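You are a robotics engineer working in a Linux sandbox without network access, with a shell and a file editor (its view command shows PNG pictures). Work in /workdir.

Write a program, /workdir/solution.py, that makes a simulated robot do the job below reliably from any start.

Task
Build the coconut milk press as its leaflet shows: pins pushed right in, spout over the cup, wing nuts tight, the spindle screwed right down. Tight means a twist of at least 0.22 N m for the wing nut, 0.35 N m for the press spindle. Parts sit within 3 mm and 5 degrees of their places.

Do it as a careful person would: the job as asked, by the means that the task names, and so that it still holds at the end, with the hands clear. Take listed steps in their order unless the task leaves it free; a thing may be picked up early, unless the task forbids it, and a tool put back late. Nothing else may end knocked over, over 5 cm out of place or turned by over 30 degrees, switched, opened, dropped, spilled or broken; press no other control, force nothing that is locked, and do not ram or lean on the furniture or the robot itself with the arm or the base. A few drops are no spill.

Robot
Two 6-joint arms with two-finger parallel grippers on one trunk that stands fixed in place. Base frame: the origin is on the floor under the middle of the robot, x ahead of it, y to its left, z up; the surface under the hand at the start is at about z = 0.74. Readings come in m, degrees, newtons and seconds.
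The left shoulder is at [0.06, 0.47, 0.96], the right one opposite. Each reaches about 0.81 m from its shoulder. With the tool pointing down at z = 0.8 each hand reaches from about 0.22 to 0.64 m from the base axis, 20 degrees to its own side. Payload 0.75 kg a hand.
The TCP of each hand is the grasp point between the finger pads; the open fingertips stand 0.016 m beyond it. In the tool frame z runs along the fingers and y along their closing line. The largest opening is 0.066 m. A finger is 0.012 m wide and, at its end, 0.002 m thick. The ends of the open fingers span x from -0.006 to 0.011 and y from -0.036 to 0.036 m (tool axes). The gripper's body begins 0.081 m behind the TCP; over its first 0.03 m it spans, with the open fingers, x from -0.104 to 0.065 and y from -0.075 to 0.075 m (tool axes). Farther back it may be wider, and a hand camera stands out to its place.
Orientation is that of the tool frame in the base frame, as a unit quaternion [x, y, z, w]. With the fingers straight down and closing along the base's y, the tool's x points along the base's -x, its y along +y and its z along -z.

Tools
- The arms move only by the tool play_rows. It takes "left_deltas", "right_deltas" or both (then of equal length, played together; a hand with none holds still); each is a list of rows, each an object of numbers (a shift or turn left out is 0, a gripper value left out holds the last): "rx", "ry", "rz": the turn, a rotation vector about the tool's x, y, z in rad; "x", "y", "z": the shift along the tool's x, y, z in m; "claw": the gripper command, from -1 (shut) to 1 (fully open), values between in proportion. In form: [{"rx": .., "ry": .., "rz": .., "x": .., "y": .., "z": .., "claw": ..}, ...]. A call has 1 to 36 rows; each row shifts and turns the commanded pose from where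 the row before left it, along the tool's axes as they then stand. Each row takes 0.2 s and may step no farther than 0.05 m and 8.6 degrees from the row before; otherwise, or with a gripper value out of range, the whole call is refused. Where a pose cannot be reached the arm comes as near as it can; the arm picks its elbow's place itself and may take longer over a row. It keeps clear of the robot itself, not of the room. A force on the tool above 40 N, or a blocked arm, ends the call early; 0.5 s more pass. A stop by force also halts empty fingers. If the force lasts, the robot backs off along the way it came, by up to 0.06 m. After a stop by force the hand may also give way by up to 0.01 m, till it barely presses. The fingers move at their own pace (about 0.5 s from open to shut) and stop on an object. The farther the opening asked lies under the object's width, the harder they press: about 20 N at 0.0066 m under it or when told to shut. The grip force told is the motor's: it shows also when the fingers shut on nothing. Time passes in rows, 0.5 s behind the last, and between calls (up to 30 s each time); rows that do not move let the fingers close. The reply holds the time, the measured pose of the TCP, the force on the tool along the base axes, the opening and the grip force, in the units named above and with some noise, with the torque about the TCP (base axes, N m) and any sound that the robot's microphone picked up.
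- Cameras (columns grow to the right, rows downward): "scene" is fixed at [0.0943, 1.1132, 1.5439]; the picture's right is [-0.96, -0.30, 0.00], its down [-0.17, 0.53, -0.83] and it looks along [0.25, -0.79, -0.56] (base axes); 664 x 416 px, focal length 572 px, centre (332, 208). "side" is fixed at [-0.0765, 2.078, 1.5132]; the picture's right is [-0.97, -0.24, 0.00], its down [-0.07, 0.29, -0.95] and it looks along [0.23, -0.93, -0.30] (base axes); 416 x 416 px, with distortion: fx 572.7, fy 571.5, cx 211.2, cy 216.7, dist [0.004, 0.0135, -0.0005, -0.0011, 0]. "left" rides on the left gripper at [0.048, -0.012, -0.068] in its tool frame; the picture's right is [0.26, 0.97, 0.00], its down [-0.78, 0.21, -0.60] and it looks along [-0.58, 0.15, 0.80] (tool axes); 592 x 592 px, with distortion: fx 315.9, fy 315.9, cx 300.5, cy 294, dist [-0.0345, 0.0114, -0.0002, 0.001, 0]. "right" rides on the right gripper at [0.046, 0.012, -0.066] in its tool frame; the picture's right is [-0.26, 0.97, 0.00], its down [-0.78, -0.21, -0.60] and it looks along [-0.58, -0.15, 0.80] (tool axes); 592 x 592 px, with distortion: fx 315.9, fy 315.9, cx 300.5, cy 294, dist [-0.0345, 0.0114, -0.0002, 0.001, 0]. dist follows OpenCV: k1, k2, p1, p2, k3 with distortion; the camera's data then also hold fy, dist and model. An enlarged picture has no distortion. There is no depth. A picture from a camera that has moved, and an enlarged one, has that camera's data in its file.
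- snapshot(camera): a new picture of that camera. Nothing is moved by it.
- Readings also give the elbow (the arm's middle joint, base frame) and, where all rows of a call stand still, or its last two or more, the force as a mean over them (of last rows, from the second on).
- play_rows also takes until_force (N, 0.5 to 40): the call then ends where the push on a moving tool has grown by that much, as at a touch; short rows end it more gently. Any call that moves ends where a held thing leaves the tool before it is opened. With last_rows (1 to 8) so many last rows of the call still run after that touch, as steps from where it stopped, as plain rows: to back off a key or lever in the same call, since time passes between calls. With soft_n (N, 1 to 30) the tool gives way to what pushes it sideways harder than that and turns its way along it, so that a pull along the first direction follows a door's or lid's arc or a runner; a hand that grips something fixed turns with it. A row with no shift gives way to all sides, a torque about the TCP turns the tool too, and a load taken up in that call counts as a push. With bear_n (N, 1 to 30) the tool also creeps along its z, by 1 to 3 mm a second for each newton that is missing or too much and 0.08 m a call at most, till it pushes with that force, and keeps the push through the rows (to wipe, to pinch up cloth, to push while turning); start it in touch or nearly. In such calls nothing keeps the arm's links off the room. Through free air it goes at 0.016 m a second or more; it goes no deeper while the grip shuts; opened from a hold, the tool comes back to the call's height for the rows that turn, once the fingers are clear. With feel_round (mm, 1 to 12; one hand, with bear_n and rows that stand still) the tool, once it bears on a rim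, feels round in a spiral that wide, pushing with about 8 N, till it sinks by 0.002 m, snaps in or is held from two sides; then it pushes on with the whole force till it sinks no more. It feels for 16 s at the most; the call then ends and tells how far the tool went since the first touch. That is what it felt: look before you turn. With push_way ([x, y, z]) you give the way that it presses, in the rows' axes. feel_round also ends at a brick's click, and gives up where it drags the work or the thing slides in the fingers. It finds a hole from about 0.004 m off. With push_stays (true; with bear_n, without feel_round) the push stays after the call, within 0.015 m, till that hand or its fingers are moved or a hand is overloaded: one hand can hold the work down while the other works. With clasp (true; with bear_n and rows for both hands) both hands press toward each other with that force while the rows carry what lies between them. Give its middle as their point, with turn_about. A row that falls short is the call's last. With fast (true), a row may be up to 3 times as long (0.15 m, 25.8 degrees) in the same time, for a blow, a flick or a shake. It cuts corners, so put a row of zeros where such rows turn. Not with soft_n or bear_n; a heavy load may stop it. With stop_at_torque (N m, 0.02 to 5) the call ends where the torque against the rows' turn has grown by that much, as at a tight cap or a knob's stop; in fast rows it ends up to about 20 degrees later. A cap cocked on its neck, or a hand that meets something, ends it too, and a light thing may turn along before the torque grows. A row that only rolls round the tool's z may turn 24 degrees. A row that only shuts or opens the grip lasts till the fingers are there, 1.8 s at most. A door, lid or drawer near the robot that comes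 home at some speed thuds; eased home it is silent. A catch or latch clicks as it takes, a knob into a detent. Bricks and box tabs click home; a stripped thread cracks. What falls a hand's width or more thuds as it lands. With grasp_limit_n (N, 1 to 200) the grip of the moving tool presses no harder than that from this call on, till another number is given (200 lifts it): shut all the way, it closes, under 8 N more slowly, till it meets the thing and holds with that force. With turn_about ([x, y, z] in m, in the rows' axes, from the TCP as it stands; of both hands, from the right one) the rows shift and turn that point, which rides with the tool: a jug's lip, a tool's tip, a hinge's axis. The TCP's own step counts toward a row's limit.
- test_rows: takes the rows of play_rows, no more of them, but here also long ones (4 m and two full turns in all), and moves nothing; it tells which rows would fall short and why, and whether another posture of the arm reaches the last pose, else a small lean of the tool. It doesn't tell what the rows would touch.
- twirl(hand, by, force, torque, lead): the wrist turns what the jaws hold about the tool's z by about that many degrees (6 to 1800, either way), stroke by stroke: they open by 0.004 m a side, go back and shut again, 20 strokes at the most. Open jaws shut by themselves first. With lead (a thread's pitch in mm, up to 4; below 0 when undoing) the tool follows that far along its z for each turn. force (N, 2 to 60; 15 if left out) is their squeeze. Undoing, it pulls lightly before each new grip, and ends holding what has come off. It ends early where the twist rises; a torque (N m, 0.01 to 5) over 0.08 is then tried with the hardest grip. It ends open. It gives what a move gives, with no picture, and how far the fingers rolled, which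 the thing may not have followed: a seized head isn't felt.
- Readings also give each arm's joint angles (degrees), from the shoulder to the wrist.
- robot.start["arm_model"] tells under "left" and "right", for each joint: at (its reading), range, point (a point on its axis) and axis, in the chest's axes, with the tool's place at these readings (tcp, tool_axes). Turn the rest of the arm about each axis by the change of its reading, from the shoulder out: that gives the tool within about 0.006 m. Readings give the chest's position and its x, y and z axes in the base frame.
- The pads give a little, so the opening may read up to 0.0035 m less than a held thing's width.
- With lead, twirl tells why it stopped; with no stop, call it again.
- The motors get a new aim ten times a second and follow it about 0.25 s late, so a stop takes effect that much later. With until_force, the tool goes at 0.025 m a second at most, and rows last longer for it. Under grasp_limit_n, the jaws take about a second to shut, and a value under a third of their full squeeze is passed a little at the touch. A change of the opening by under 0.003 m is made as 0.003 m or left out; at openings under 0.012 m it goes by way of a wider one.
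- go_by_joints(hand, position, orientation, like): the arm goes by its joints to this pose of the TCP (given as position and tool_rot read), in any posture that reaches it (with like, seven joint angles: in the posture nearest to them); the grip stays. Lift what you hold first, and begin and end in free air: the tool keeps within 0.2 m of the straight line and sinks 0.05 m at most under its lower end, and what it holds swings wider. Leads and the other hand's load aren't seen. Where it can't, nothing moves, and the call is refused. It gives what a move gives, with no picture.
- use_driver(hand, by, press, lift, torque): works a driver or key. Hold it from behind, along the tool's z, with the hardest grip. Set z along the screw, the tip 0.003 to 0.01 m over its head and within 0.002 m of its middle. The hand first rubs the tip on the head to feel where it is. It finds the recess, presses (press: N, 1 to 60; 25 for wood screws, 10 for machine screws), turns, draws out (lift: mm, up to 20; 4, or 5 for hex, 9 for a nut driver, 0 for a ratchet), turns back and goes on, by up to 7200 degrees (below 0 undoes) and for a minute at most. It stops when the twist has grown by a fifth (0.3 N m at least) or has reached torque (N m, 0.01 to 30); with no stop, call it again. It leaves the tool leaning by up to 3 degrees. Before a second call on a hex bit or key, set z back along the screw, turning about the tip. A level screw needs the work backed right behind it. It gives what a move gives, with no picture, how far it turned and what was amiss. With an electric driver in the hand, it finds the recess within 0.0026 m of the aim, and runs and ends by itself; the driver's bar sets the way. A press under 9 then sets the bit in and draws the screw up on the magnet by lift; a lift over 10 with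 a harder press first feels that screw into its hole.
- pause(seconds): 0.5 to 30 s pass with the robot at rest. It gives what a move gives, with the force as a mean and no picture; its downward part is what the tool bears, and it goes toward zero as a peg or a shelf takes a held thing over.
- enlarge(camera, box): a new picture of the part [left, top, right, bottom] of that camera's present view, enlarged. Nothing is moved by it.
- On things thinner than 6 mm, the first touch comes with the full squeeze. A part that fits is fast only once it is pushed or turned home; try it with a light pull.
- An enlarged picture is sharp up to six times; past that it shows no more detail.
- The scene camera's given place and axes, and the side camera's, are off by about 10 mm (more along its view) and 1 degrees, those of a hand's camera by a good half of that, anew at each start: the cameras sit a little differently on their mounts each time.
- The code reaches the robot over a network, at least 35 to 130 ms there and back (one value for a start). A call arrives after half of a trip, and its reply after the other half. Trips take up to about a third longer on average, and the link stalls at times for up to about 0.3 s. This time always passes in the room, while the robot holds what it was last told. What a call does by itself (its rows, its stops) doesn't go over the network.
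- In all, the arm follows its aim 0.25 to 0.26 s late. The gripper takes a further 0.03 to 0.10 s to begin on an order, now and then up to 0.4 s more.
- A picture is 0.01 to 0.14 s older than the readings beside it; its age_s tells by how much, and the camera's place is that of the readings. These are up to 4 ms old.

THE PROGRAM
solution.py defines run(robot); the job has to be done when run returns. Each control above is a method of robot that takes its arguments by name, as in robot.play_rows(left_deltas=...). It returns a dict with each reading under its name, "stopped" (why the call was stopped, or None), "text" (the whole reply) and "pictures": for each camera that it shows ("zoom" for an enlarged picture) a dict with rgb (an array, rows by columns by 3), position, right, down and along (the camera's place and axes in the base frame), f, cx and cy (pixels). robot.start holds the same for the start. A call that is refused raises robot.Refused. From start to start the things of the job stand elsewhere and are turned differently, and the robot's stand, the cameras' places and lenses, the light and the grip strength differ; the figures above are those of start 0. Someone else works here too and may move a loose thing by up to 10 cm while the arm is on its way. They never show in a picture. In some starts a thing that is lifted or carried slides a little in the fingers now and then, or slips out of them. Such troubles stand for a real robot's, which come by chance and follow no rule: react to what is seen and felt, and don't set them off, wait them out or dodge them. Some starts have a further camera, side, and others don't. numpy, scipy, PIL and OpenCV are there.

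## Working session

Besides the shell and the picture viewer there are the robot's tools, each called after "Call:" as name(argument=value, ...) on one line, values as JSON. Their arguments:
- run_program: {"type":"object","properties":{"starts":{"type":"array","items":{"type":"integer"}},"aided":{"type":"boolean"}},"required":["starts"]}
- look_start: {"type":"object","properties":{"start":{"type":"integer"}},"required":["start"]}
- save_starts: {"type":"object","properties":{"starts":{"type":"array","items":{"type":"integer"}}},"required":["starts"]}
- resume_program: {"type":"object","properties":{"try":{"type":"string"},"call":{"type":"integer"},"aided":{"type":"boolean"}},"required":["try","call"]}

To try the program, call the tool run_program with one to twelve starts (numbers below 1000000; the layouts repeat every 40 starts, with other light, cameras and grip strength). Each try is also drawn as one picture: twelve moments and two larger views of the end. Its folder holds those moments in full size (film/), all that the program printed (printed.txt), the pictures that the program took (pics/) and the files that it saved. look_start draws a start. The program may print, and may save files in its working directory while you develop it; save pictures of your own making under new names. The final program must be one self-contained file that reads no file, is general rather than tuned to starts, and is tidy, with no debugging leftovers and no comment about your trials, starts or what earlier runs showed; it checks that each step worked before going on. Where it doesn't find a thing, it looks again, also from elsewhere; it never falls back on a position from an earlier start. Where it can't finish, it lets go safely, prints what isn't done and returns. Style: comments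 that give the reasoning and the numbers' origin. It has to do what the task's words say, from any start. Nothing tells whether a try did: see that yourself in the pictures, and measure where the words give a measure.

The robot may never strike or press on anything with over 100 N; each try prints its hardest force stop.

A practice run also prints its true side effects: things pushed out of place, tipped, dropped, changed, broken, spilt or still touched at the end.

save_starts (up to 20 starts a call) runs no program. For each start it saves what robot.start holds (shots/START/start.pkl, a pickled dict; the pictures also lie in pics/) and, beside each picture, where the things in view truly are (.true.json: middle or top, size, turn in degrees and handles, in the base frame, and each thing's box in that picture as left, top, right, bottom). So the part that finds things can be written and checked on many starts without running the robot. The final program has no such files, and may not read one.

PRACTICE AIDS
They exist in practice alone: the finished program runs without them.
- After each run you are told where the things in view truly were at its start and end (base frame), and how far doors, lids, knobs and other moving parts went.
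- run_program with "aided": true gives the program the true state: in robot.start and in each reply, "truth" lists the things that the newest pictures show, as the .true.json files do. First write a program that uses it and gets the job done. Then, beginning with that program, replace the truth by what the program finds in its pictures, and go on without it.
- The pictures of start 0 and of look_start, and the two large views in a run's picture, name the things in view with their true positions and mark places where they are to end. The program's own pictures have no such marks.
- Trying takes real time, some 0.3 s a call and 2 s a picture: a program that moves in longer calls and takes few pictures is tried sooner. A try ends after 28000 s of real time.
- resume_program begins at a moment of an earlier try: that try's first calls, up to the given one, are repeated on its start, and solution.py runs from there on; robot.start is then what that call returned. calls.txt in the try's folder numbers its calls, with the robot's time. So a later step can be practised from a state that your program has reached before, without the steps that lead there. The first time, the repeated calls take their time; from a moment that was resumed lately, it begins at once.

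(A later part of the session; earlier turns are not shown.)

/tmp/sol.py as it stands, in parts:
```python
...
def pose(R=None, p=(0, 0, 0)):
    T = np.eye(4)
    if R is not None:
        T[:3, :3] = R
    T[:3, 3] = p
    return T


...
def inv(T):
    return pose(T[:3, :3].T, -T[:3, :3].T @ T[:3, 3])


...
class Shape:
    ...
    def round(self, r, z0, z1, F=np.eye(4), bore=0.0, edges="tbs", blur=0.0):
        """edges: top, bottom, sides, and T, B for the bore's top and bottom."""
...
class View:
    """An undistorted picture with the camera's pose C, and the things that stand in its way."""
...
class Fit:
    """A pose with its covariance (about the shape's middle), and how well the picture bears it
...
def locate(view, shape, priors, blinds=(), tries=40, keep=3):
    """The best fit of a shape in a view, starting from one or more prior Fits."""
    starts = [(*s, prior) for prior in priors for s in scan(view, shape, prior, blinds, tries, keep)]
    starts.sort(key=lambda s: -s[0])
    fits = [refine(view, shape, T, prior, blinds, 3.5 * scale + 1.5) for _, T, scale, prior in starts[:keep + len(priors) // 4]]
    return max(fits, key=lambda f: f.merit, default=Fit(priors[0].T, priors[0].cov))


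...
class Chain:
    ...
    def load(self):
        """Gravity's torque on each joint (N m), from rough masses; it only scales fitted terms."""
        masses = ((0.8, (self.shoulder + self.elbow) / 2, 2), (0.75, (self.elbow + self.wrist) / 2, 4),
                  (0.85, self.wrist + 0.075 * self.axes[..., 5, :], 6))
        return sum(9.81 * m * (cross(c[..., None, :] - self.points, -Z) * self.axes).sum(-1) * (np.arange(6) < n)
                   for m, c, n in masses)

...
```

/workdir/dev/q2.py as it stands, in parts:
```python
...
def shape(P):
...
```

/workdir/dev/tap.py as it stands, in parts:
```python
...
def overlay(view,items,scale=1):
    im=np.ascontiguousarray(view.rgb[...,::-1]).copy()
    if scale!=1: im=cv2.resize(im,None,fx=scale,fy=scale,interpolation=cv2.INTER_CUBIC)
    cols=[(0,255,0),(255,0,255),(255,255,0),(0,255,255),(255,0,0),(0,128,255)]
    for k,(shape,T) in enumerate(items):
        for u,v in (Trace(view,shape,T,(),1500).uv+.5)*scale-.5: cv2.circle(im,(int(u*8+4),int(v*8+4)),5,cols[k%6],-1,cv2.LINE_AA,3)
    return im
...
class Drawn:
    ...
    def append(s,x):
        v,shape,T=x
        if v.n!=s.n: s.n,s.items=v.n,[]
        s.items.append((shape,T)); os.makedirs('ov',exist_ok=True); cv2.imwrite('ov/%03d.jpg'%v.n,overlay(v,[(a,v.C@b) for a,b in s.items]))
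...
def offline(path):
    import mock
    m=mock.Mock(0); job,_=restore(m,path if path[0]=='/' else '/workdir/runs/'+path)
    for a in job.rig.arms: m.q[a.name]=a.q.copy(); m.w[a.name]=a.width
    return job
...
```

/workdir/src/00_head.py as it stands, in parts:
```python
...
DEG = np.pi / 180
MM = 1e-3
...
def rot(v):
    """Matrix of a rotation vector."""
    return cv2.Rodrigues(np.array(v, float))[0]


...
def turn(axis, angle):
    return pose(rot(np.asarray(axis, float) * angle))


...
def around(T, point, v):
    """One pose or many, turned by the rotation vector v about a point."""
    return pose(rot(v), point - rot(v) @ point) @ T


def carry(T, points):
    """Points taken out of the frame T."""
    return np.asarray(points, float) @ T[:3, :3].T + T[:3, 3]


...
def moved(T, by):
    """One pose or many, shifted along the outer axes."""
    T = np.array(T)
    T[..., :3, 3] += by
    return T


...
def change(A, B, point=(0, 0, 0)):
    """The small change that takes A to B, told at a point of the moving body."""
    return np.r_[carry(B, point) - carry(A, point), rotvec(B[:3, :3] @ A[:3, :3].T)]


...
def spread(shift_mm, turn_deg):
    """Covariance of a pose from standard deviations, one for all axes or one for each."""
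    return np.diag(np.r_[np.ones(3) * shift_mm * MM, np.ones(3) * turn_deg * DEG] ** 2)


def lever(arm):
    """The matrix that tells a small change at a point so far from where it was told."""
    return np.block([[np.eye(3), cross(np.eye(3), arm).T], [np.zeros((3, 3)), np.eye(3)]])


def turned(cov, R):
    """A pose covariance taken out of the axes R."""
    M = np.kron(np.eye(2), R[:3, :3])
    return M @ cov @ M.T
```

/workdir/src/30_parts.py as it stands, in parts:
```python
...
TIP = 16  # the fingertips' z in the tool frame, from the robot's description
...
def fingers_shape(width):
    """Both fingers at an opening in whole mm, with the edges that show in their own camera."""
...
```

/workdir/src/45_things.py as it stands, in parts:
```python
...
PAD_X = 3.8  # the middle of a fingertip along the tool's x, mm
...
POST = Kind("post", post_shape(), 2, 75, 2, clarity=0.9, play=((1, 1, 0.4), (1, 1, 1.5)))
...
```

```bash
cd /workdir; cat > dev/pm.py <<'E'
import sys,cv2,json,glob,numpy as np
out,run,a,b=sys.argv[1:5]; S=250
fs=[f for f in sorted(glob.glob(f'/workdir/runs/{run}/pics/*zoom.png')) if int(a)<=int(f.split('/')[-1][:3])<=int(b)]
ims=[]
for f in fs:
    d=json.load(open(f[:-3]+'json')); im=cv2.resize(cv2.imread(f),(S,S))
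    cv2.putText(im,f.split('/')[-1][:3]+' %.2f %.2f %.2f'%tuple(d['position']),(3,15),0,.5,(0,255,0),1); ims.append(im)
while len(ims)%6: ims.append(np.zeros((S,S,3),np.uint8))
cv2.imwrite(f'/workdir/v/{out}.png',np.vstack([np.hstack(ims[i:i+6]) for i in range(0,len(ims),6)]))
E
python dev/pm.py s2 046_start62 213 300; awk 'NR>=170 && NR<=226' runs/046_start62/calls.txt | awk '{printf "%s:%s:%s ",$1,$2,substr($4,1,3)}'; echo; echo; awk 'NR>=225 && NR<=400' runs/046_start63/calls.txt | awk '{printf "%s:%d%s ",$1,$2,substr($4,1,1)}'; python dev/pm.py s3 046_start63 265 440
```

```text
170:259.6:pla 171:259.7:enl 172:262.4:pla 173:265.6:pla 174:265.6:enl 175:266.7:pla 176:267.8:pla 177:269.0:pla 178:270.3:pla 179:271.5:pla 180:273.2:pla 181:274.8:pla 182:274.9:enl 183:281.3:pla 184:288.8:pla 185:289.6:pla 186:289.6:enl 187:290.6:pla 188:290.7:enl 189:296.1:pla 190:296.2:enl 191:296.5:enl 192:296.8:enl 193:297.8:pla 194:298.9:pla 195:300.1:pla 196:301.5:pla 197:303.0:pla 198:303.8:pla 199:304.7:pla 200:306.3:pla 201:307.9:pla 202:307.9:enl 203:312.5:pla 204:312.5:enl 205:312.8:enl 206:313.8:pla 207:320.7:pla 208:327.1:pla 209:334.9:pla 210:339.4:pla 211:339.5:enl 212:340.5:pla 213:341.3:pla 214:342.6:pla 215:343.8:pla 216:344.9:pla 217:346.0:pla 218:348.3:pla 219:348.4:enl 220:353.8:pla 221:354.6:pla 222:354.6:enl 223:358.4:pla 224:358.4:enl 225:362.1:pla 226:362.1:enl 

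225:354e 226:355p 227:356p 228:357p 229:358p 230:360p 231:361p 232:362p 233:365p 234:365p 235:366p 236:368p 237:371p 238:371e 239:373p 240:373e 241:397p 242:400p 243:400e 244:401p 245:402p 246:404p 247:405p 248:406p 249:407p 250:408e 251:414p 252:415e 253:416p 254:416p 255:417p 256:419p 257:420p 258:421p 259:422p 260:423p 261:425p 262:428p 263:428e 264:434p 265:442p 266:444p 267:444e 268:447p 269:448p 270:449p 271:450p 272:452p 273:453p 274:454p 275:454e 276:460p 277:461p 278:462p 279:463p 280:464g 281:468p 282:471p 283:471e 284:474p 285:474e 286:479p 287:479e 288:481p 289:481e 290:482p 291:482e 292:484p 293:485e 294:486p 295:486e 296:488p 297:488e 298:490p 299:490e 300:492p 301:492e 302:495p 303:495e 304:497p 305:497e 306:521p 307:521e 308:523p 309:523e 310:525p 311:525e 312:527p 313:527e 314:530p 315:530e 316:531p 317:531e 318:533p 319:534e 320:535p 321:535e 322:564p 323:564e 324:574p 325:582p 326:584p 327:584e 328:585p 329:586p 330:587p 331:588p 332:589p 333:591p 334:591e 335:595p 336:595e 337:596p 338:596p 339:598p 340:599p 341:600p 342:601p 343:602p 344:605p 345:605e 346:606p 347:613p 348:621p 349:621e 350:622p 351:623p 352:624p 353:625p 354:627p 355:628p 356:629p 357:630p 358:631p 359:631e 360:640p 361:646p 362:647p 363:647e 364:648p 365:648e 366:653p 367:653e 368:654p 369:657p 370:659p 371:660p 372:661p 373:662p 374:663g 375:664p 376:665p 377:666p 378:672p 379:673p 380:674p 381:674e 382:675p 383:676p 384:676e 385:677p 386:677e 387:682p 388:682e 389:683p 390:685p 391:686p 392:688p 393:689p 394:690p 395:691p 396:692p 397:694p 398:695p 399:696p 400:698p 
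```

View /workdir/v/s2.png

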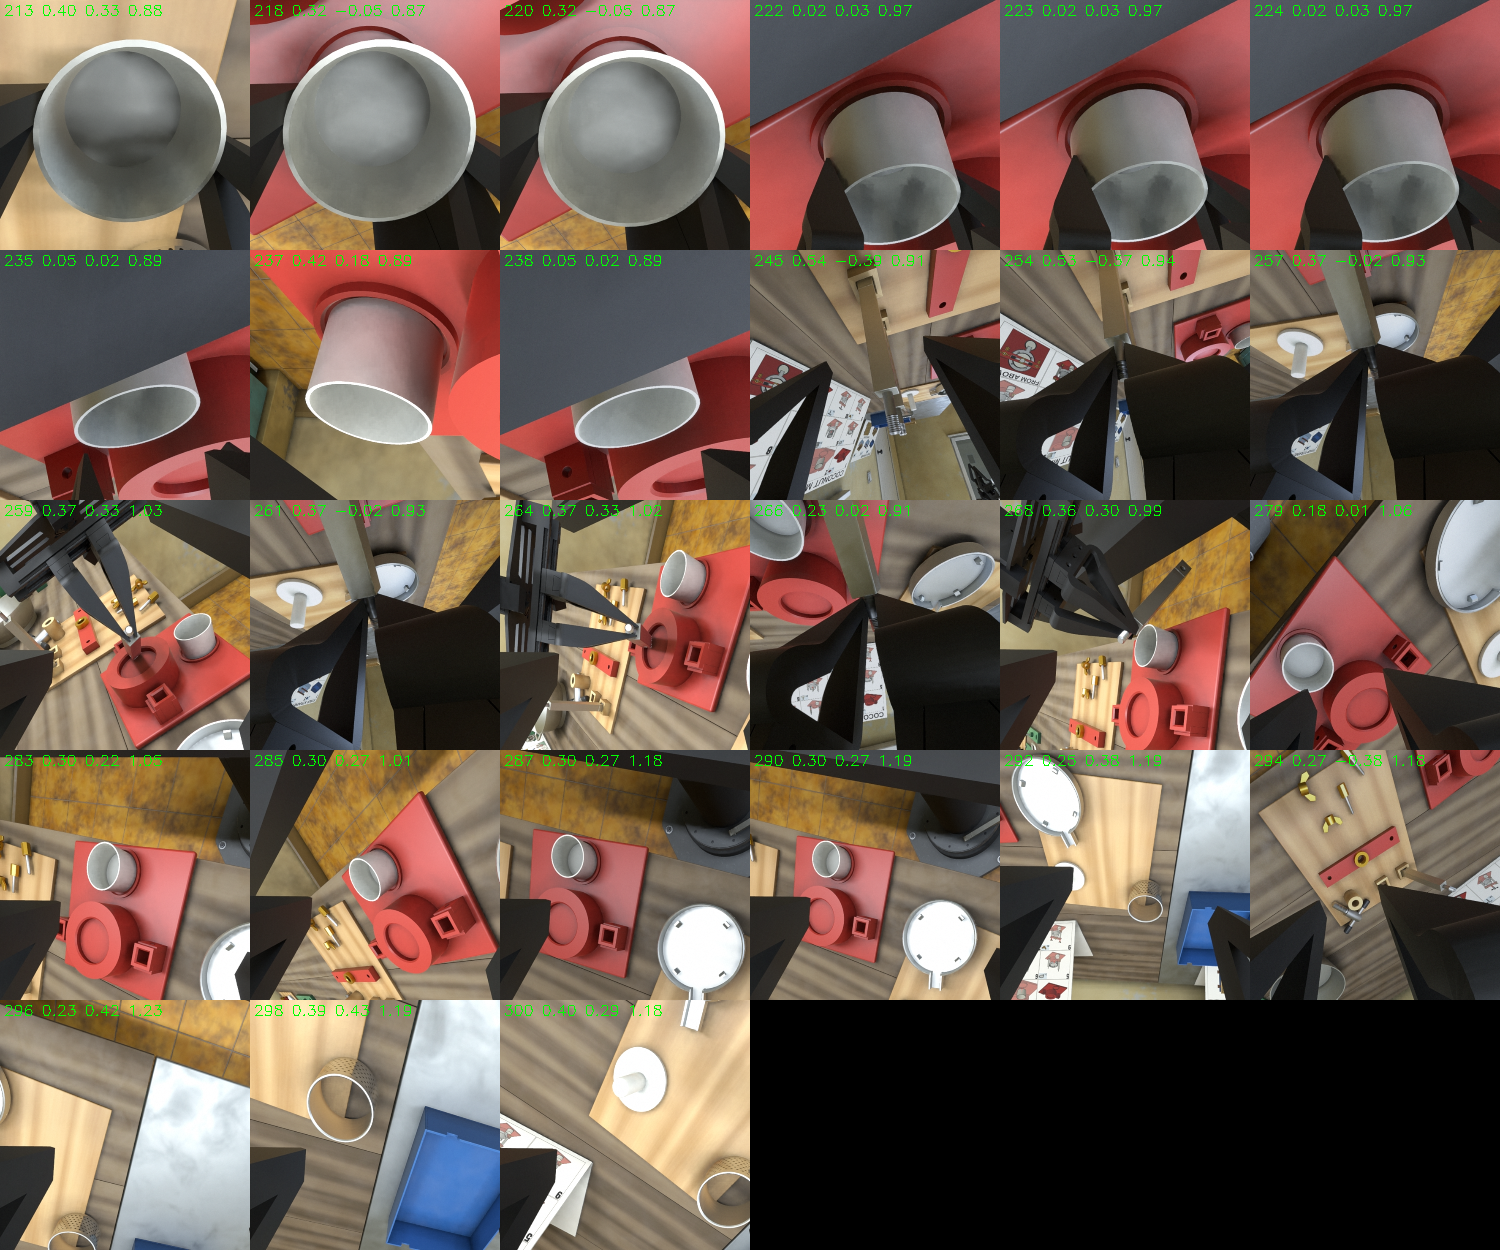

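View /workdir/v/s3.png

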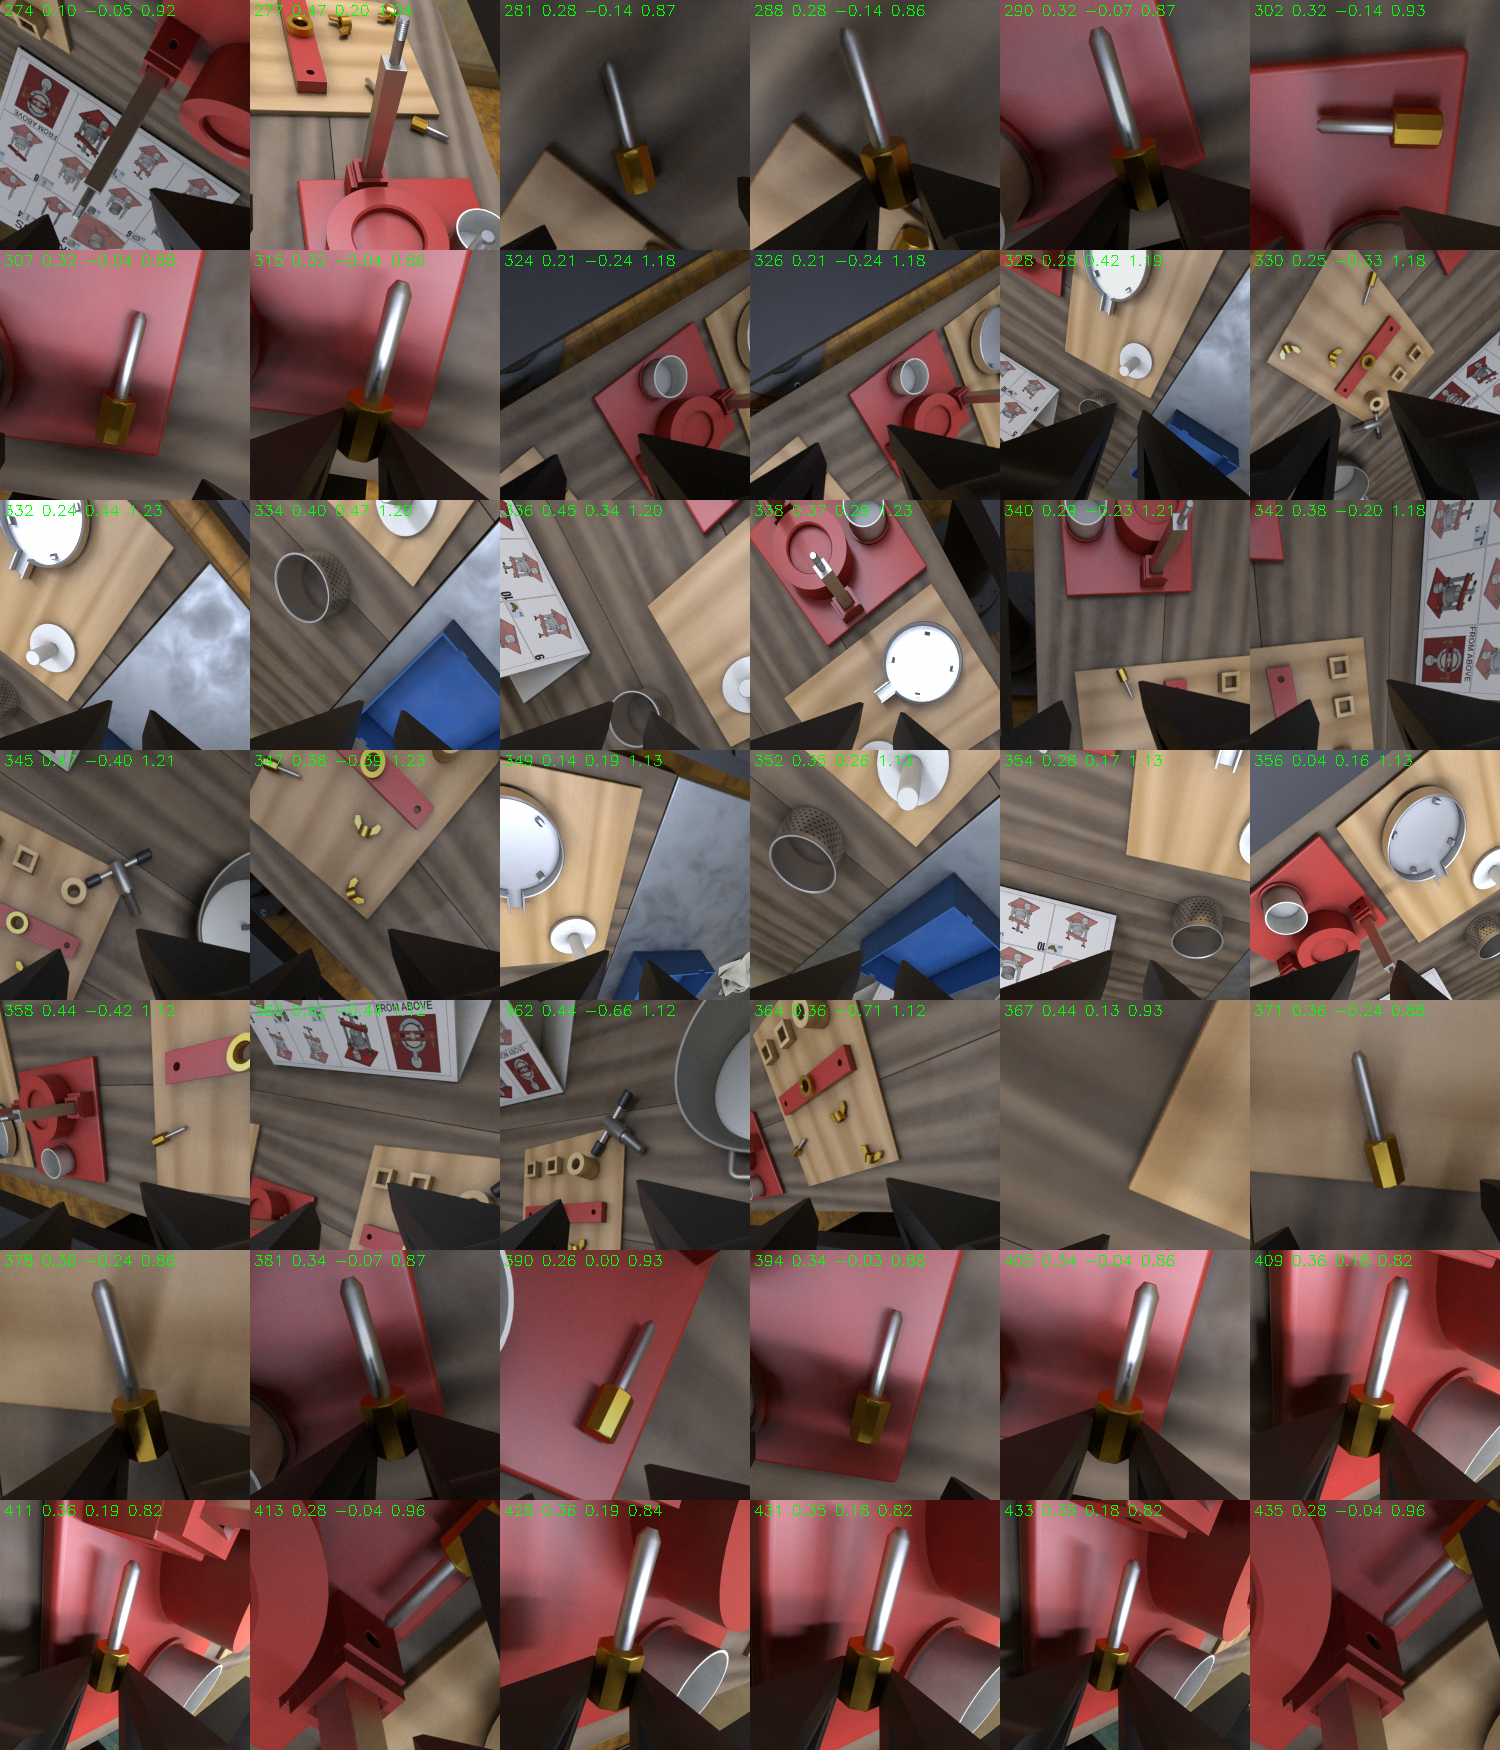

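```bash
cd /workdir; export OMP_NUM_THREADS=1 OPENBLAS_NUM_THREADS=1; sed -n 1,112p src/45_things.py | cut -c1-190; cd dev; python - <<'E'
from tap import *
import json
j=offline('036_start18/ck_leftpost.pkl'); arm=j.rig.arms[1]
for n in (245,254,257,261,266):
    d=json.load(open('/workdir/runs/046_start62/pics/%03d_zoom.json'%n)); C=pose(np.array([d['right'],d['down'],d['along']]).T,d['position'])
    T=C@inv(arm.mount); print(n,T[:3,3].round(3),'z',T[:3,2].round(2),'y',T[:3,1].round(2))
E
```

```text
# ---------------------------------------------------------------- kinds of things, and things

PAD_X = 3.8  # the middle of a fingertip along the tool's x, mm
ROUGH = 1.5  # the penalty of holds that only serve to get a part out of an awkward spot


class Bite:
    """A way to hold a part: the tool's pose G in the part's frame, the point between the pads,
    the part's width there and the opening to come with (mm), and a penalty for weak holds."""

    def __init__(self, G, centre, width, opening, penalty):
        self.G, self.centre, self.width, self.opening, self.penalty = G, centre, width, opening, penalty
        self.rough = penalty >= ROUGH


class Kind:
    """A sort of thing. It looks the same after each of so many turns about its z; weight is the
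    height of its centre of mass (mm), squeeze the limit of the grip on it (N). One that 'stands'
    is upright unless it has fallen. The points 'paint' (mm) lie in its part of that colour. Bright
    steel mirrors the table and shows only some of its edges: that share is its clarity. play is
    how loosely it sits in the press (mm, degrees)."""

    def __init__(self, name, shape, turns=1, weight=0, count=1, stands=True, squeeze=200, colour=None, paint=(),
                 clarity=1.0, play=(0.8, 0.5)):
        self.name, self.shape, self.count, self.stands, self.squeeze = name, shape, count, stands, squeeze
        self.colour, self.paint, self.clarity, self.play = colour, np.array(paint) * MM, clarity, play
        self.weight = weight * MM * Z
        self.symmetries = np.array([turn(Z, 2 * np.pi * k / turns) for k in range(turns)])
        self.balls = part_balls(shape) if len(shape.points) else None
        self.bites = []

    def bite(self, centre, closing, width, depth, room=6, penalty=0.0, floor=None):
        """Allow all directions of the fingers round a closing line that let them come straight in,
        with so much room at each side, till their tips are 'depth' past the centre. Beside a low
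        wall they go on down till they touch the height 'floor'."""
        centre, closing = np.array(centre) * MM, unit(closing)
        opening = int(min(width + 2 * room, WIDEST / MM))
        first = unit(cross(closing, X)) if abs(closing[2]) > 0.9 else -Z
        for a, side in itertools.product(np.arange(0, 360, 10) * DEG, (1, -1)):
            G = frame(rot(closing * a) @ first, side * closing, centre) @ shift(-PAD_X * MM, 0, (depth - TIP) * MM)
            way_in = np.array([G @ shift(z=-back * MM) for back in (0, 6, 12, 20, 30)])
            coming = placed(way_in, hand_balls(opening)).reshape(-1, 4)
            shut = placed(G, hand_balls(int(np.ceil(width))))
            gaps = [(self.shape.gap(balls[:, :3]) - balls[:, 3]).min() for balls in (coming, shut)]
            lenses = self.shape.gap(carry(G, np.array([[47, y, -67] for y in (-12, 12)]) * MM)).min()
            if gaps[0] > 2.5 * MM and gaps[1] > -1.2 * MM and lenses > 32 * MM:  # nearer things blind the camera
                sink = floor * MM - (shut[:, 2] - shut[:, 3]).min() - MM if floor else 0
                self.bites.append(Bite(moved(G, sink * Z), centre, width, opening, penalty))
        return self

    def rests(self):
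        """The poses in which it stays on a level top at z = 0, upright first if that is one."""
        hull, rests = ConvexHull(self.shape.corners), []
        for plane in sorted(hull.equations, key=lambda p: p[2]):
            down = plane[:3]
            foot = self.weight - (down @ self.weight + plane[3]) * down
            stands = (hull.equations @ [*foot, 1]).max() < 0.02 * MM
            if stands and all((self.symmetries[:, :3, :3] @ -R[2, :3] @ down).max() < np.cos(12 * DEG) for R in rests):
                R = swing(down, -Z) if down[2] < 0.999 else rot(np.pi * X)
                rests.append(pose(R, -R @ foot))
        return rests


ROUND = 24  # a round part is tried at so many turns

BASE = Kind("base", base_shape())
for _a in np.arange(0, 360, 30) * DEG:
    BASE.bite(41.2 * level(_a) + 54 * Z, level(_a), 21.5, 2, penalty=0.5, floor=RECESS_Z)
for _a in np.arange(120, 241, 30) * DEG:
    BASE.bite(30.5 * level(_a) + (CUP_X, 0, 20), level(_a), 3, 1, penalty=ROUGH, floor=PLATE)
for _y in (POST_Y, -POST_Y):
    BASE.bite((1.85, _y, 34), X, 36.3, 7)
BOARD = Kind("board", board_shape(), 2, count=2)
# Points just inside a board's edge, and beside each a point on the table (mm).
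BOARD_RIM = np.array([[(*(a + (b - a) * t), z) for a, b in zip(corners, np.roll(corners, -1, 0)) for t in np.linspace(0.05, 0.95, 15)]
                      for corners, z in ((rectangle(-143, 143, -118, 118), BOARD_TOP), (rectangle(-166, 166, -141, 141), 0))])
RACK = Kind("rack", rack_shape(), clarity=0.85)
# Its first and last pictures are red.
LEAFLET = Kind("leaflet", leaflet_shape(), colour="red", paint=[(0.52 * z - 97, y, z) for y, z in (
    (170, 192), (150, 200), (150, 186), (130, 192), (-132, 18), (-132, 30), (-182, 18), (-182, 30))])
# The cup is thin plastic, so it gets less than half of the full squeeze.
CUP = Kind("cup", cup_shape(), ROUND, 15, squeeze=8).bite((0, 0, 26), Y, 54, 9)
PAN = Kind("pan", pan_shape(), 1, 12, play=(0.6, (0.4, 0.4, 2)))
for _a in np.arange(-150, 151, 15) * DEG:
    PAN.bite(58.5 * level(_a) + 24 * Z, level(_a), 3, 7, room=5)
SPOUT = Kind("spout", with_spout(Shape(2)).finish())
BASKET = Kind("basket", basket_shape(), ROUND, 32).bite((0, 41.5, 54), Y, 2, 10, room=8)
PLUNGER = Kind("plunger", plunger_shape(), ROUND, 20).bite((0, 0, 60), Y, 22, 10)
POST = Kind("post", post_shape(), 2, 75, 2, clarity=0.9, play=((1, 1, 0.4), (1, 1, 1.5)))
for _closing in (X, Y):  # the lower the hold, the less a knock on the foot swings the post
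    POST.bite((0, 0, 85), _closing, 16, 9).bite((0, 0, 115), _closing, 16, 9, penalty=0.4)
STUD = Kind("stud", with_stud(Shape(1)).finish())
PIN = Kind("pin", pin_shape(), 8, -6, 2, False, colour="brass", paint=[(0, 0, z) for z in (-16, -12, -8, -4)])
PIN.bite((0, 0, -13), Y, 14.3, 3).bite((0, 0, -13), Y, 14.3, 1.5, room=3.5, penalty=0.9)
PIN.bite((0, 0, 5.9), Z, 50.6, 2, room=5, penalty=ROUGH)
CROSSHEAD = Kind("crosshead", crosshead_shape(), 2, 9, colour="red",
                 paint=[(x, y, 12) for x in (-8, 8) for y in (-90, -65, -40, 40, 65, 90)], play=((2, 2, 0.5), (0.3, 0.3, 1.2)))
CROSSHEAD.bite((0, 0, 9), X, 34, 5)
NUT = Kind("wing nut", nut_shape(), 2, 9, 2, False, colour="brass",
           paint=[(s * x, s * y, z) for s in (1, -1) for x, y, z in ((14, 0, 15), (6.5, 0, 6), (0, 6.5, 6))])
NUT.bite((0, 0, 7.5), Y, 17.8, 4, room=5).bite((0, 0, 19), X, 41.5, 4)
NUT.bite((0, 0, 6.65), Z, 13.3, 0, room=4, penalty=ROUGH).bite((0, 0, 2), X, 18.1, 2, room=4, penalty=ROUGH)
NUT.rests.insert(1, shift(z=8.9 * MM) @ turn(X, np.pi / 2))  # its hub has flats, so it also lies level
SPINDLE = Kind("spindle", spindle_shape(), 2, 58, stands=False, clarity=0.78, colour="black",
               paint=[(0, s * y, 77) for s in (1, -1) for y in (37, 42, 47)])
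SPINDLE.bite((0, 0, 50), Y, 24, 6).bite((0, 0, 60), X, 24, 8)
SPINDLE.bite((0, 22.5, 77), Z, 13, 3, room=4, penalty=ROUGH).bite((0, 40, 77), Z, 15.8, 3, room=5, penalty=2 * ROUGH)
for _a in np.array([60, 75, 90, 105, 120]) * DEG:
    SPINDLE.bite((0, 0, 55), level(_a), 24, 2.5, room=4, penalty=0.7)
245 [ 0.56 -0.31  0.89] z [ 0.04  0.54 -0.84] y [-1.    0.04 -0.01]
254 [ 0.55 -0.29  0.92] z [ 0.06  0.54 -0.84] y [-1.    0.06 -0.03]
257 [0.38 0.07 0.91] z [-0.03  0.55 -0.83] y [-1.   -0.06 -0.01]
261 [0.38 0.07 0.9 ] z [-0.03  0.55 -0.83] y [-1.   -0.06 -0.01]
266 [0.3  0.05 0.87] z [ 0.38  0.24 -0.89] y [-0.43  0.9   0.06]
```

```bash
cd /workdir; sed -n 1,75p src/55_eyes.py | cut -c1-190; grep -n "def locate" -A32 src/20_fit.py | cut -c1-190; grep -n "def post_shape" -A14 src/30_parts.py; grep -n "def run\|def balls\|def path" -A14 src/40_arm.py | cut -c1-170
```

```text
# ---------------------------------------------------------------- looking and measuring

SIGHT = unit([-0.24, 0, 0.97])  # the middle of what a hand's camera sees beside its fingers (tool axes)


class Eyes:
    """Aims the hand cameras, calibrates the arms by them, and measures where things are."""

    def __init__(self, rig):
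        self.rig = rig
        self.sightings = []  # (arm, readings, pose in the camera, covariance, spell), of the base
        self.drawn = []
        self.spell = 0       # counts the places where the base has stood

    def look(self, arm, point=None, radius=0.0):
        """An undistorted picture of the ball round a point, or of the camera's whole view."""
        whole = View(arm.lens, arm.T @ arm.mount)
        size = whole.limit[0] + 1
        middle, side = np.full(2, size / 2), size
        if point is not None:
            middle, depth = whole.project(point)
            side = np.clip(2 * radius * whole.f * norm(point - whole.eye) / depth ** 2, size / 6, size)
        corner = np.clip(middle - side / 2, 0, size - side)
        reply = self.rig.call("enlarge", camera=arm.name, box=[int(v) for v in (*corner, *(corner + side))])
        picture = reply["pictures"]["zoom"]
        # The arm may have crept on since its last reading; the picture tells where it is now.
        q = joints_for(arm.shoulder, told_place(picture) @ inv(arm.told_mount))
        if np.abs(q - arm.q).max() < 2 * DEG:
            arm.q = q
        view = View(picture, arm.T @ arm.mount)
        view.arm, view.q = arm, arm.q
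        view.blinds = arm.blinds()[:1] + self.rig.other(arm).blinds()
        return view

    def blinds(self, thing):
        """The things that may hide this one."""
        return [(t.shape, t.T, -0.3 * MM) for t in self.rig.things if t is not thing and t.kind.balls is not None]

    def unhidden(self, arm, q, things, point, radius):
        """The least share of each thing's edges near the point that the camera would see."""
        view = View(arm.lens, arm.chain(q).T @ arm.mount)
        view.blinds = arm.blinds(q)[:1] + self.rig.other(arm).blinds()
        shares = []
        for thing in things:
            points, seen = thing.shape.edges_from(carry(inv(thing.T), view.eye))
            points = carry(thing.T, points[seen])
            points = points[norm(points - point, axis=1) < radius][::3]
            shares.append(view.sees(points, blinds=self.blinds(thing)).sum() / (len(points) + 1))
        return min(shares, default=1.0)

    def watch(self, arms, point, radius, distance, slope, things=(), dislike=None):
        """Take a picture of the ball round a point, from about this distance and slope (degrees
        over the table), with whichever arm does that best. dislike(arm, postures, directions
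        toward the camera) adds to the cost of the viewpoints."""
        rig, options = self.rig, []
        slopes, headings, fars = np.array(list(itertools.product(
            np.arange(15, 90, 12) * DEG, np.arange(0, 360, 15) * DEG, (0.8, 1, 1.3, 1.7, 2.2)))).T
        toward = np.column_stack([np.cos(slopes) * np.cos(headings), np.cos(slopes) * np.sin(headings), np.sin(slopes)])
        rolls = spin(np.arange(8) * np.pi / 4, 0, 1) @ frame(SIGHT, Y)[:3, :3].T
        R = (spin(headings, 0, 1) @ spin(-np.pi / 2 - slopes, 2, 0))[:, None] @ rolls
        for arm in arms:
            T = np.tile(np.eye(4), R.shape[:2] + (1, 1))
            T[..., :3, :3] = R
            T[..., :3, 3] = (point + toward * (distance * fars)[:, None])[:, None] - R @ arm.mount[:3, 3]
            q = arm.posture(T)
            cost = (0.4 * strain(q) + np.nan_to_num(np.abs(q - arm.q) @ [0.3, 0.3, 0.2, 0.15, 0.15, 0.1])
                    + (1.5 * np.abs(np.log(fars)) + ((slopes / DEG - slope) / 30) ** 2)[:, None])
            if dislike:
                cost = cost + np.nan_to_num(dislike(arm, q, toward[:, None]))
            cost[rig.room(placed(T, OUTPOSTS), arm=rig.other(arm)) < MARGIN] = np.inf
            best = np.arange(len(q)), cost.argmin(1)  # one roll for each place of the camera
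            q, cost = q[best], cost[best]
            order = [i for i in np.argsort(cost)[:100] if np.isfinite(cost[i])]
250:def locate(view, shape, priors, blinds=(), tries=40, keep=3):
251-    """The best fit of a shape in a view, starting from one or more prior Fits."""
252-    starts = [(*s, prior) for prior in priors for s in scan(view, shape, prior, blinds, tries, keep)]
253-    starts.sort(key=lambda s: -s[0])
254-    fits = [refine(view, shape, T, prior, blinds, 3.5 * scale + 1.5) for _, T, scale, prior in starts[:keep + len(priors) // 4]]
255-    return max(fits, key=lambda f: f.merit, default=Fit(priors[0].T, priors[0].cov))
108:def post_shape():
109-    s = with_stud(Shape(2))
110-    s.prism(square(6), 0, 3, edges="")
111-    s.prism(square(8), 3, SHOULDER_Z)
112-    s.loop(square(8), 25.5)
113-    for x in (8, -8):
114-        s.circle(3.5, x, shift(0, 0, PIN_Z - PLATE) @ ALONG_X, blur=0.4)
115-    return s.finish()
116-
117-
118-def pin_shape():
119-    """The pin's z runs from its eight-sided head to its tip."""
120-    s = Shape(1)
121-    s.prism([7.75 * level((k + 0.5) * np.pi / 4)[:2] for k in range(8)], -19.4, 0, blur=0.1)
122-    s.round(3, 0, 28.2, edges="s")
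55:    def balls(self):
56-        """Balls that fill the upper arm and the forearm."""
57-        t = np.linspace(0, 1, 7)[:, None]
58-        links = [a[..., None, :] * (1 - t) + b[..., None, :] * t
59-                 for a, b in ((self.shoulder, self.elbow), (self.elbow, self.wrist))]
60-        centres = np.concatenate([links[0][..., 3:6, :], links[1]], -2)
61-        return np.concatenate([centres, np.full(centres.shape[:-1] + (1,), 0.042)], -1)
62-
63-
64-def joints_for(shoulder, T):
65-    """Joint angles for tool poses, NaN out of reach. The wrist is always bent the same way, so that
66-    no move has to pass through a straight wrist."""
67-    w = T[..., :3, 3] - HAND * T[..., :3, 2] - shoulder
68-    with np.errstate(invalid="ignore"):
69-        bend = np.arccos(((w * w).sum(-1) - UPPER ** 2 - FORE ** 2) / (2 * UPPER * FORE))
--
159:    def balls(self, q=None, opening=None):
160-        """Balls that fill the arm, the hand and what it holds, in one posture or many."""
161-        chain = self.chain(q)
162-        balls = [chain.balls(), placed(chain.T, hand_balls(self.opening if opening is None else opening))]
163-        if self.held:
164-            balls.append(placed(chain.T @ self.held.local, self.held.kind.balls))
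165-        return np.concatenate(balls, -2)
166-
167-    def blinds(self, q=None):
168-        """The solids of the arm, as they stand in a camera's way: the fingers first."""
169-        chain = self.chain(q)
170-        links = ((chain.shoulder, chain.elbow), (chain.elbow, chain.wrist))
171-        return ([(fingers_shape(self.opening), chain.T, 0.7 * MM), (BODY, chain.T, 0)]
172-                + [(LINK, frame(b - a, chain.axes[1], a), 0) for a, b in links])
173-
--
233:    def path(self, poses):
234-        """Readings that take the tool from where it is through these true poses."""
235-        path = np.unwrap(np.vstack([self.q, self.posture(poses)]), axis=0)[1:]
236-        if not ((path > np.minimum(LOWEST, self.q - DEG)) & (path < np.maximum(HIGHEST, self.q + DEG))).all():
237-            raise Trouble(f"a move is out of the {self.name} arm's reach")
238-        return path
239-
240-    def paced(self, path, step):
241-        """Points on a finely given path of readings, at most so far apart, easing in and out."""
242-        T = Chain(self.shoulder, path).T
243-        turns = np.arccos(np.clip((np.einsum("nij,nij->n", T[1:, :3, :3], T[:-1, :3, :3]) - 1) / 2, -1, 1))
244-        effort = np.max([norm(np.diff(T[:, :3, 3], axis=0), axis=1) / step, turns / (7.5 * DEG),
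245-                         np.abs(np.diff(path, axis=0)).max(1) / (12 * DEG)], 0)
246-        along = np.r_[0, np.cumsum(effort + 1e-9)]
247-        n = int(np.ceil(along[-1] + (along[-1] > 1.5)))
--
252:    def run(self, *paths, step=0.035):
253-        """Go along finely given paths of readings, slowing down between them."""
254-        try:
255-            self.play(self.rows(self.lead(np.vstack([self.paced(path, step) for path in paths]))))
256-        except HeldBack:
257-            if np.abs(self.q - paths[-1][-1]).max() > 1.5 * DEG:
258-                raise
259-
260-    def line(self, T, step=0.02, about=(0, 0, 0)):
261-        """Move straight to a true pose; the tool's point 'about' keeps to the line."""
262-        A, B = self.T @ shift(*about), T @ shift(*about)
263-        way = change(A, B)
264-        n = int(norm(way[:3]) / 0.005 + norm(way[3:]) / (3 * DEG)) + 1
265-        poses = [nudged(A, way * k / n) @ shift(*-np.array(about)) for k in range(n + 1)]
266-        self.run(self.path(poses), step=step)
```

```bash
cd /workdir/dev; export OMP_NUM_THREADS=1 OPENBLAS_NUM_THREADS=1; cat > t14.py <<'E'
from tap import *
import json
j=offline('036_start18/ck_leftpost.pkl'); arm=j.rig.arms[1]
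def load_(n):
    p='/workdir/runs/046_start62/pics/%03d_zoom.'%n; d=json.load(open(p+'json')); d['rgb']=cv2.imread(p+'png')[...,::-1].copy()
    C=pose(np.array([d['right'],d['down'],d['along']]).T,d['position']); T=C@inv(arm.mount)
    v=View(d,C); v.blinds=[(fingers_shape(8),T,.7*MM)]; return v,T
def doubt(T,tool,size):
    pv=lever(carry(T,POST.shape.middle)-carry(tool,np.array([PAD_X,0,TIP-4])*MM)); return pv@turned(spread(np.array([1.5,.7,1.5])*size,np.array([2,4,2])*size),tool)@pv.T
v,tool=load_(254)
pad=carry(tool,np.array([PAD_X,0,TIP-9])*MM)
T0=pose(rot(-92*DEG*Z),pad-.115*Z)
pr=[Fit(moved(T0,-d*Z),doubt(moved(T0,-d*Z),tool,w)) for d in np.arange(0,.075,.008) for w in (2.5,7)]
f=locate(v,POST.shape,pr,(),tries=50); print(254,f.merit/.9,f.share,change(T0,f.T,POST.shape.middle)/np.repeat([MM,DEG],3), carry(inv(f.T),pad)/MM)
L=inv(tool)@f.T; ims=[overlay(v,[(POST.shape,f.T)])]
for n in (257,261,266):
    v,tool=load_(n); T0=tool@L; pad=carry(tool,np.array([PAD_X,0,TIP-4])*MM)
    t=time.time()
    pr=[Fit(moved(T0,-d*Z),doubt(T0,tool,w)) for d in np.arange(0,.075,.008) for w in (2.5,7)]
    f=locate(v,POST.shape,pr,(),tries=50); print(n,'old %.2f %.2f'%(f.merit/.9,f.share),change(T0,f.T,POST.shape.middle)/np.repeat([MM,DEG],3),'%.1fs'%(time.time()-t))
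    t=time.time()
    Ts=[around(moved(T0,-d*Z),pad,tool[:3,1]*s*DEG)@turn(Z,a*DEG) for d in (0,) for s in range(-60,61,15) for a in range(-45,45,15)]
    f=locate(v,POST.shape,[Fit(T,doubt(T,tool,2.5)) for T in Ts],(),tries=30); print(n,'new %.2f %.2f'%(f.merit/.9,f.share),change(T0,f.T,POST.shape.middle)/np.repeat([MM,DEG],3),'%.1fs'%(time.time()-t))
    ims.append(overlay(v,[(POST.shape,f.T),(POST.shape,T0)]))
cv2.imwrite('/workdir/v/s4.png',np.hstack([cv2.resize(i,(400,400)) for i in ims]))
E
timeout 120 python t14.py; grep -n "SHOULDER_Z\b.*=\|STUD_TOP.*=" ../src/30_parts.py | head -3; grep -n "def around" -A4 ../src/00_head.py
```

```text
254 0.421612352616101 0.9873015873015873 [ 14.41  16.61 -65.02   4.7   -4.12  16.48] [  5.23 -10.21 181.8 ]
257 old 0.29 1.00 [ 10.37   3.2  -10.7    0.13  -5.24   4.09] 0.2s
257 new 0.49 0.35 [  3.66 -87.18  26.34 -53.44 -16.18 -35.42] 0.3s
261 old 0.30 1.00 [10.76 11.05 -9.99  4.77 -5.45  2.2 ] 0.2s
261 new 0.52 0.35 [  4.27 -87.46  26.94 -53.68 -16.75 -35.5 ] 0.3s
266 old 0.30 1.00 [ 67.72  41.94 -23.22  23.11 -34.69 -19.37] 0.2s
266 new 0.47 0.33 [-75.9  -34.75  36.17 -38.22  43.48 -29.67] 0.3s
11:POST_Y, SOCKET_X, SOCKET_TOP, PIN_Z, SHOULDER_Z, STUD_TOP = 80, 16.3, 47.1, 28.2, 138, 166
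103:    s.round(3.9, SHOULDER_Z, 164.8, edges="bs")
71:def around(T, point, v):
72-    """One pose or many, turned by the rotation vector v about a point."""
73-    return pose(rot(v), point - rot(v) @ point) @ T
74-
75-
```

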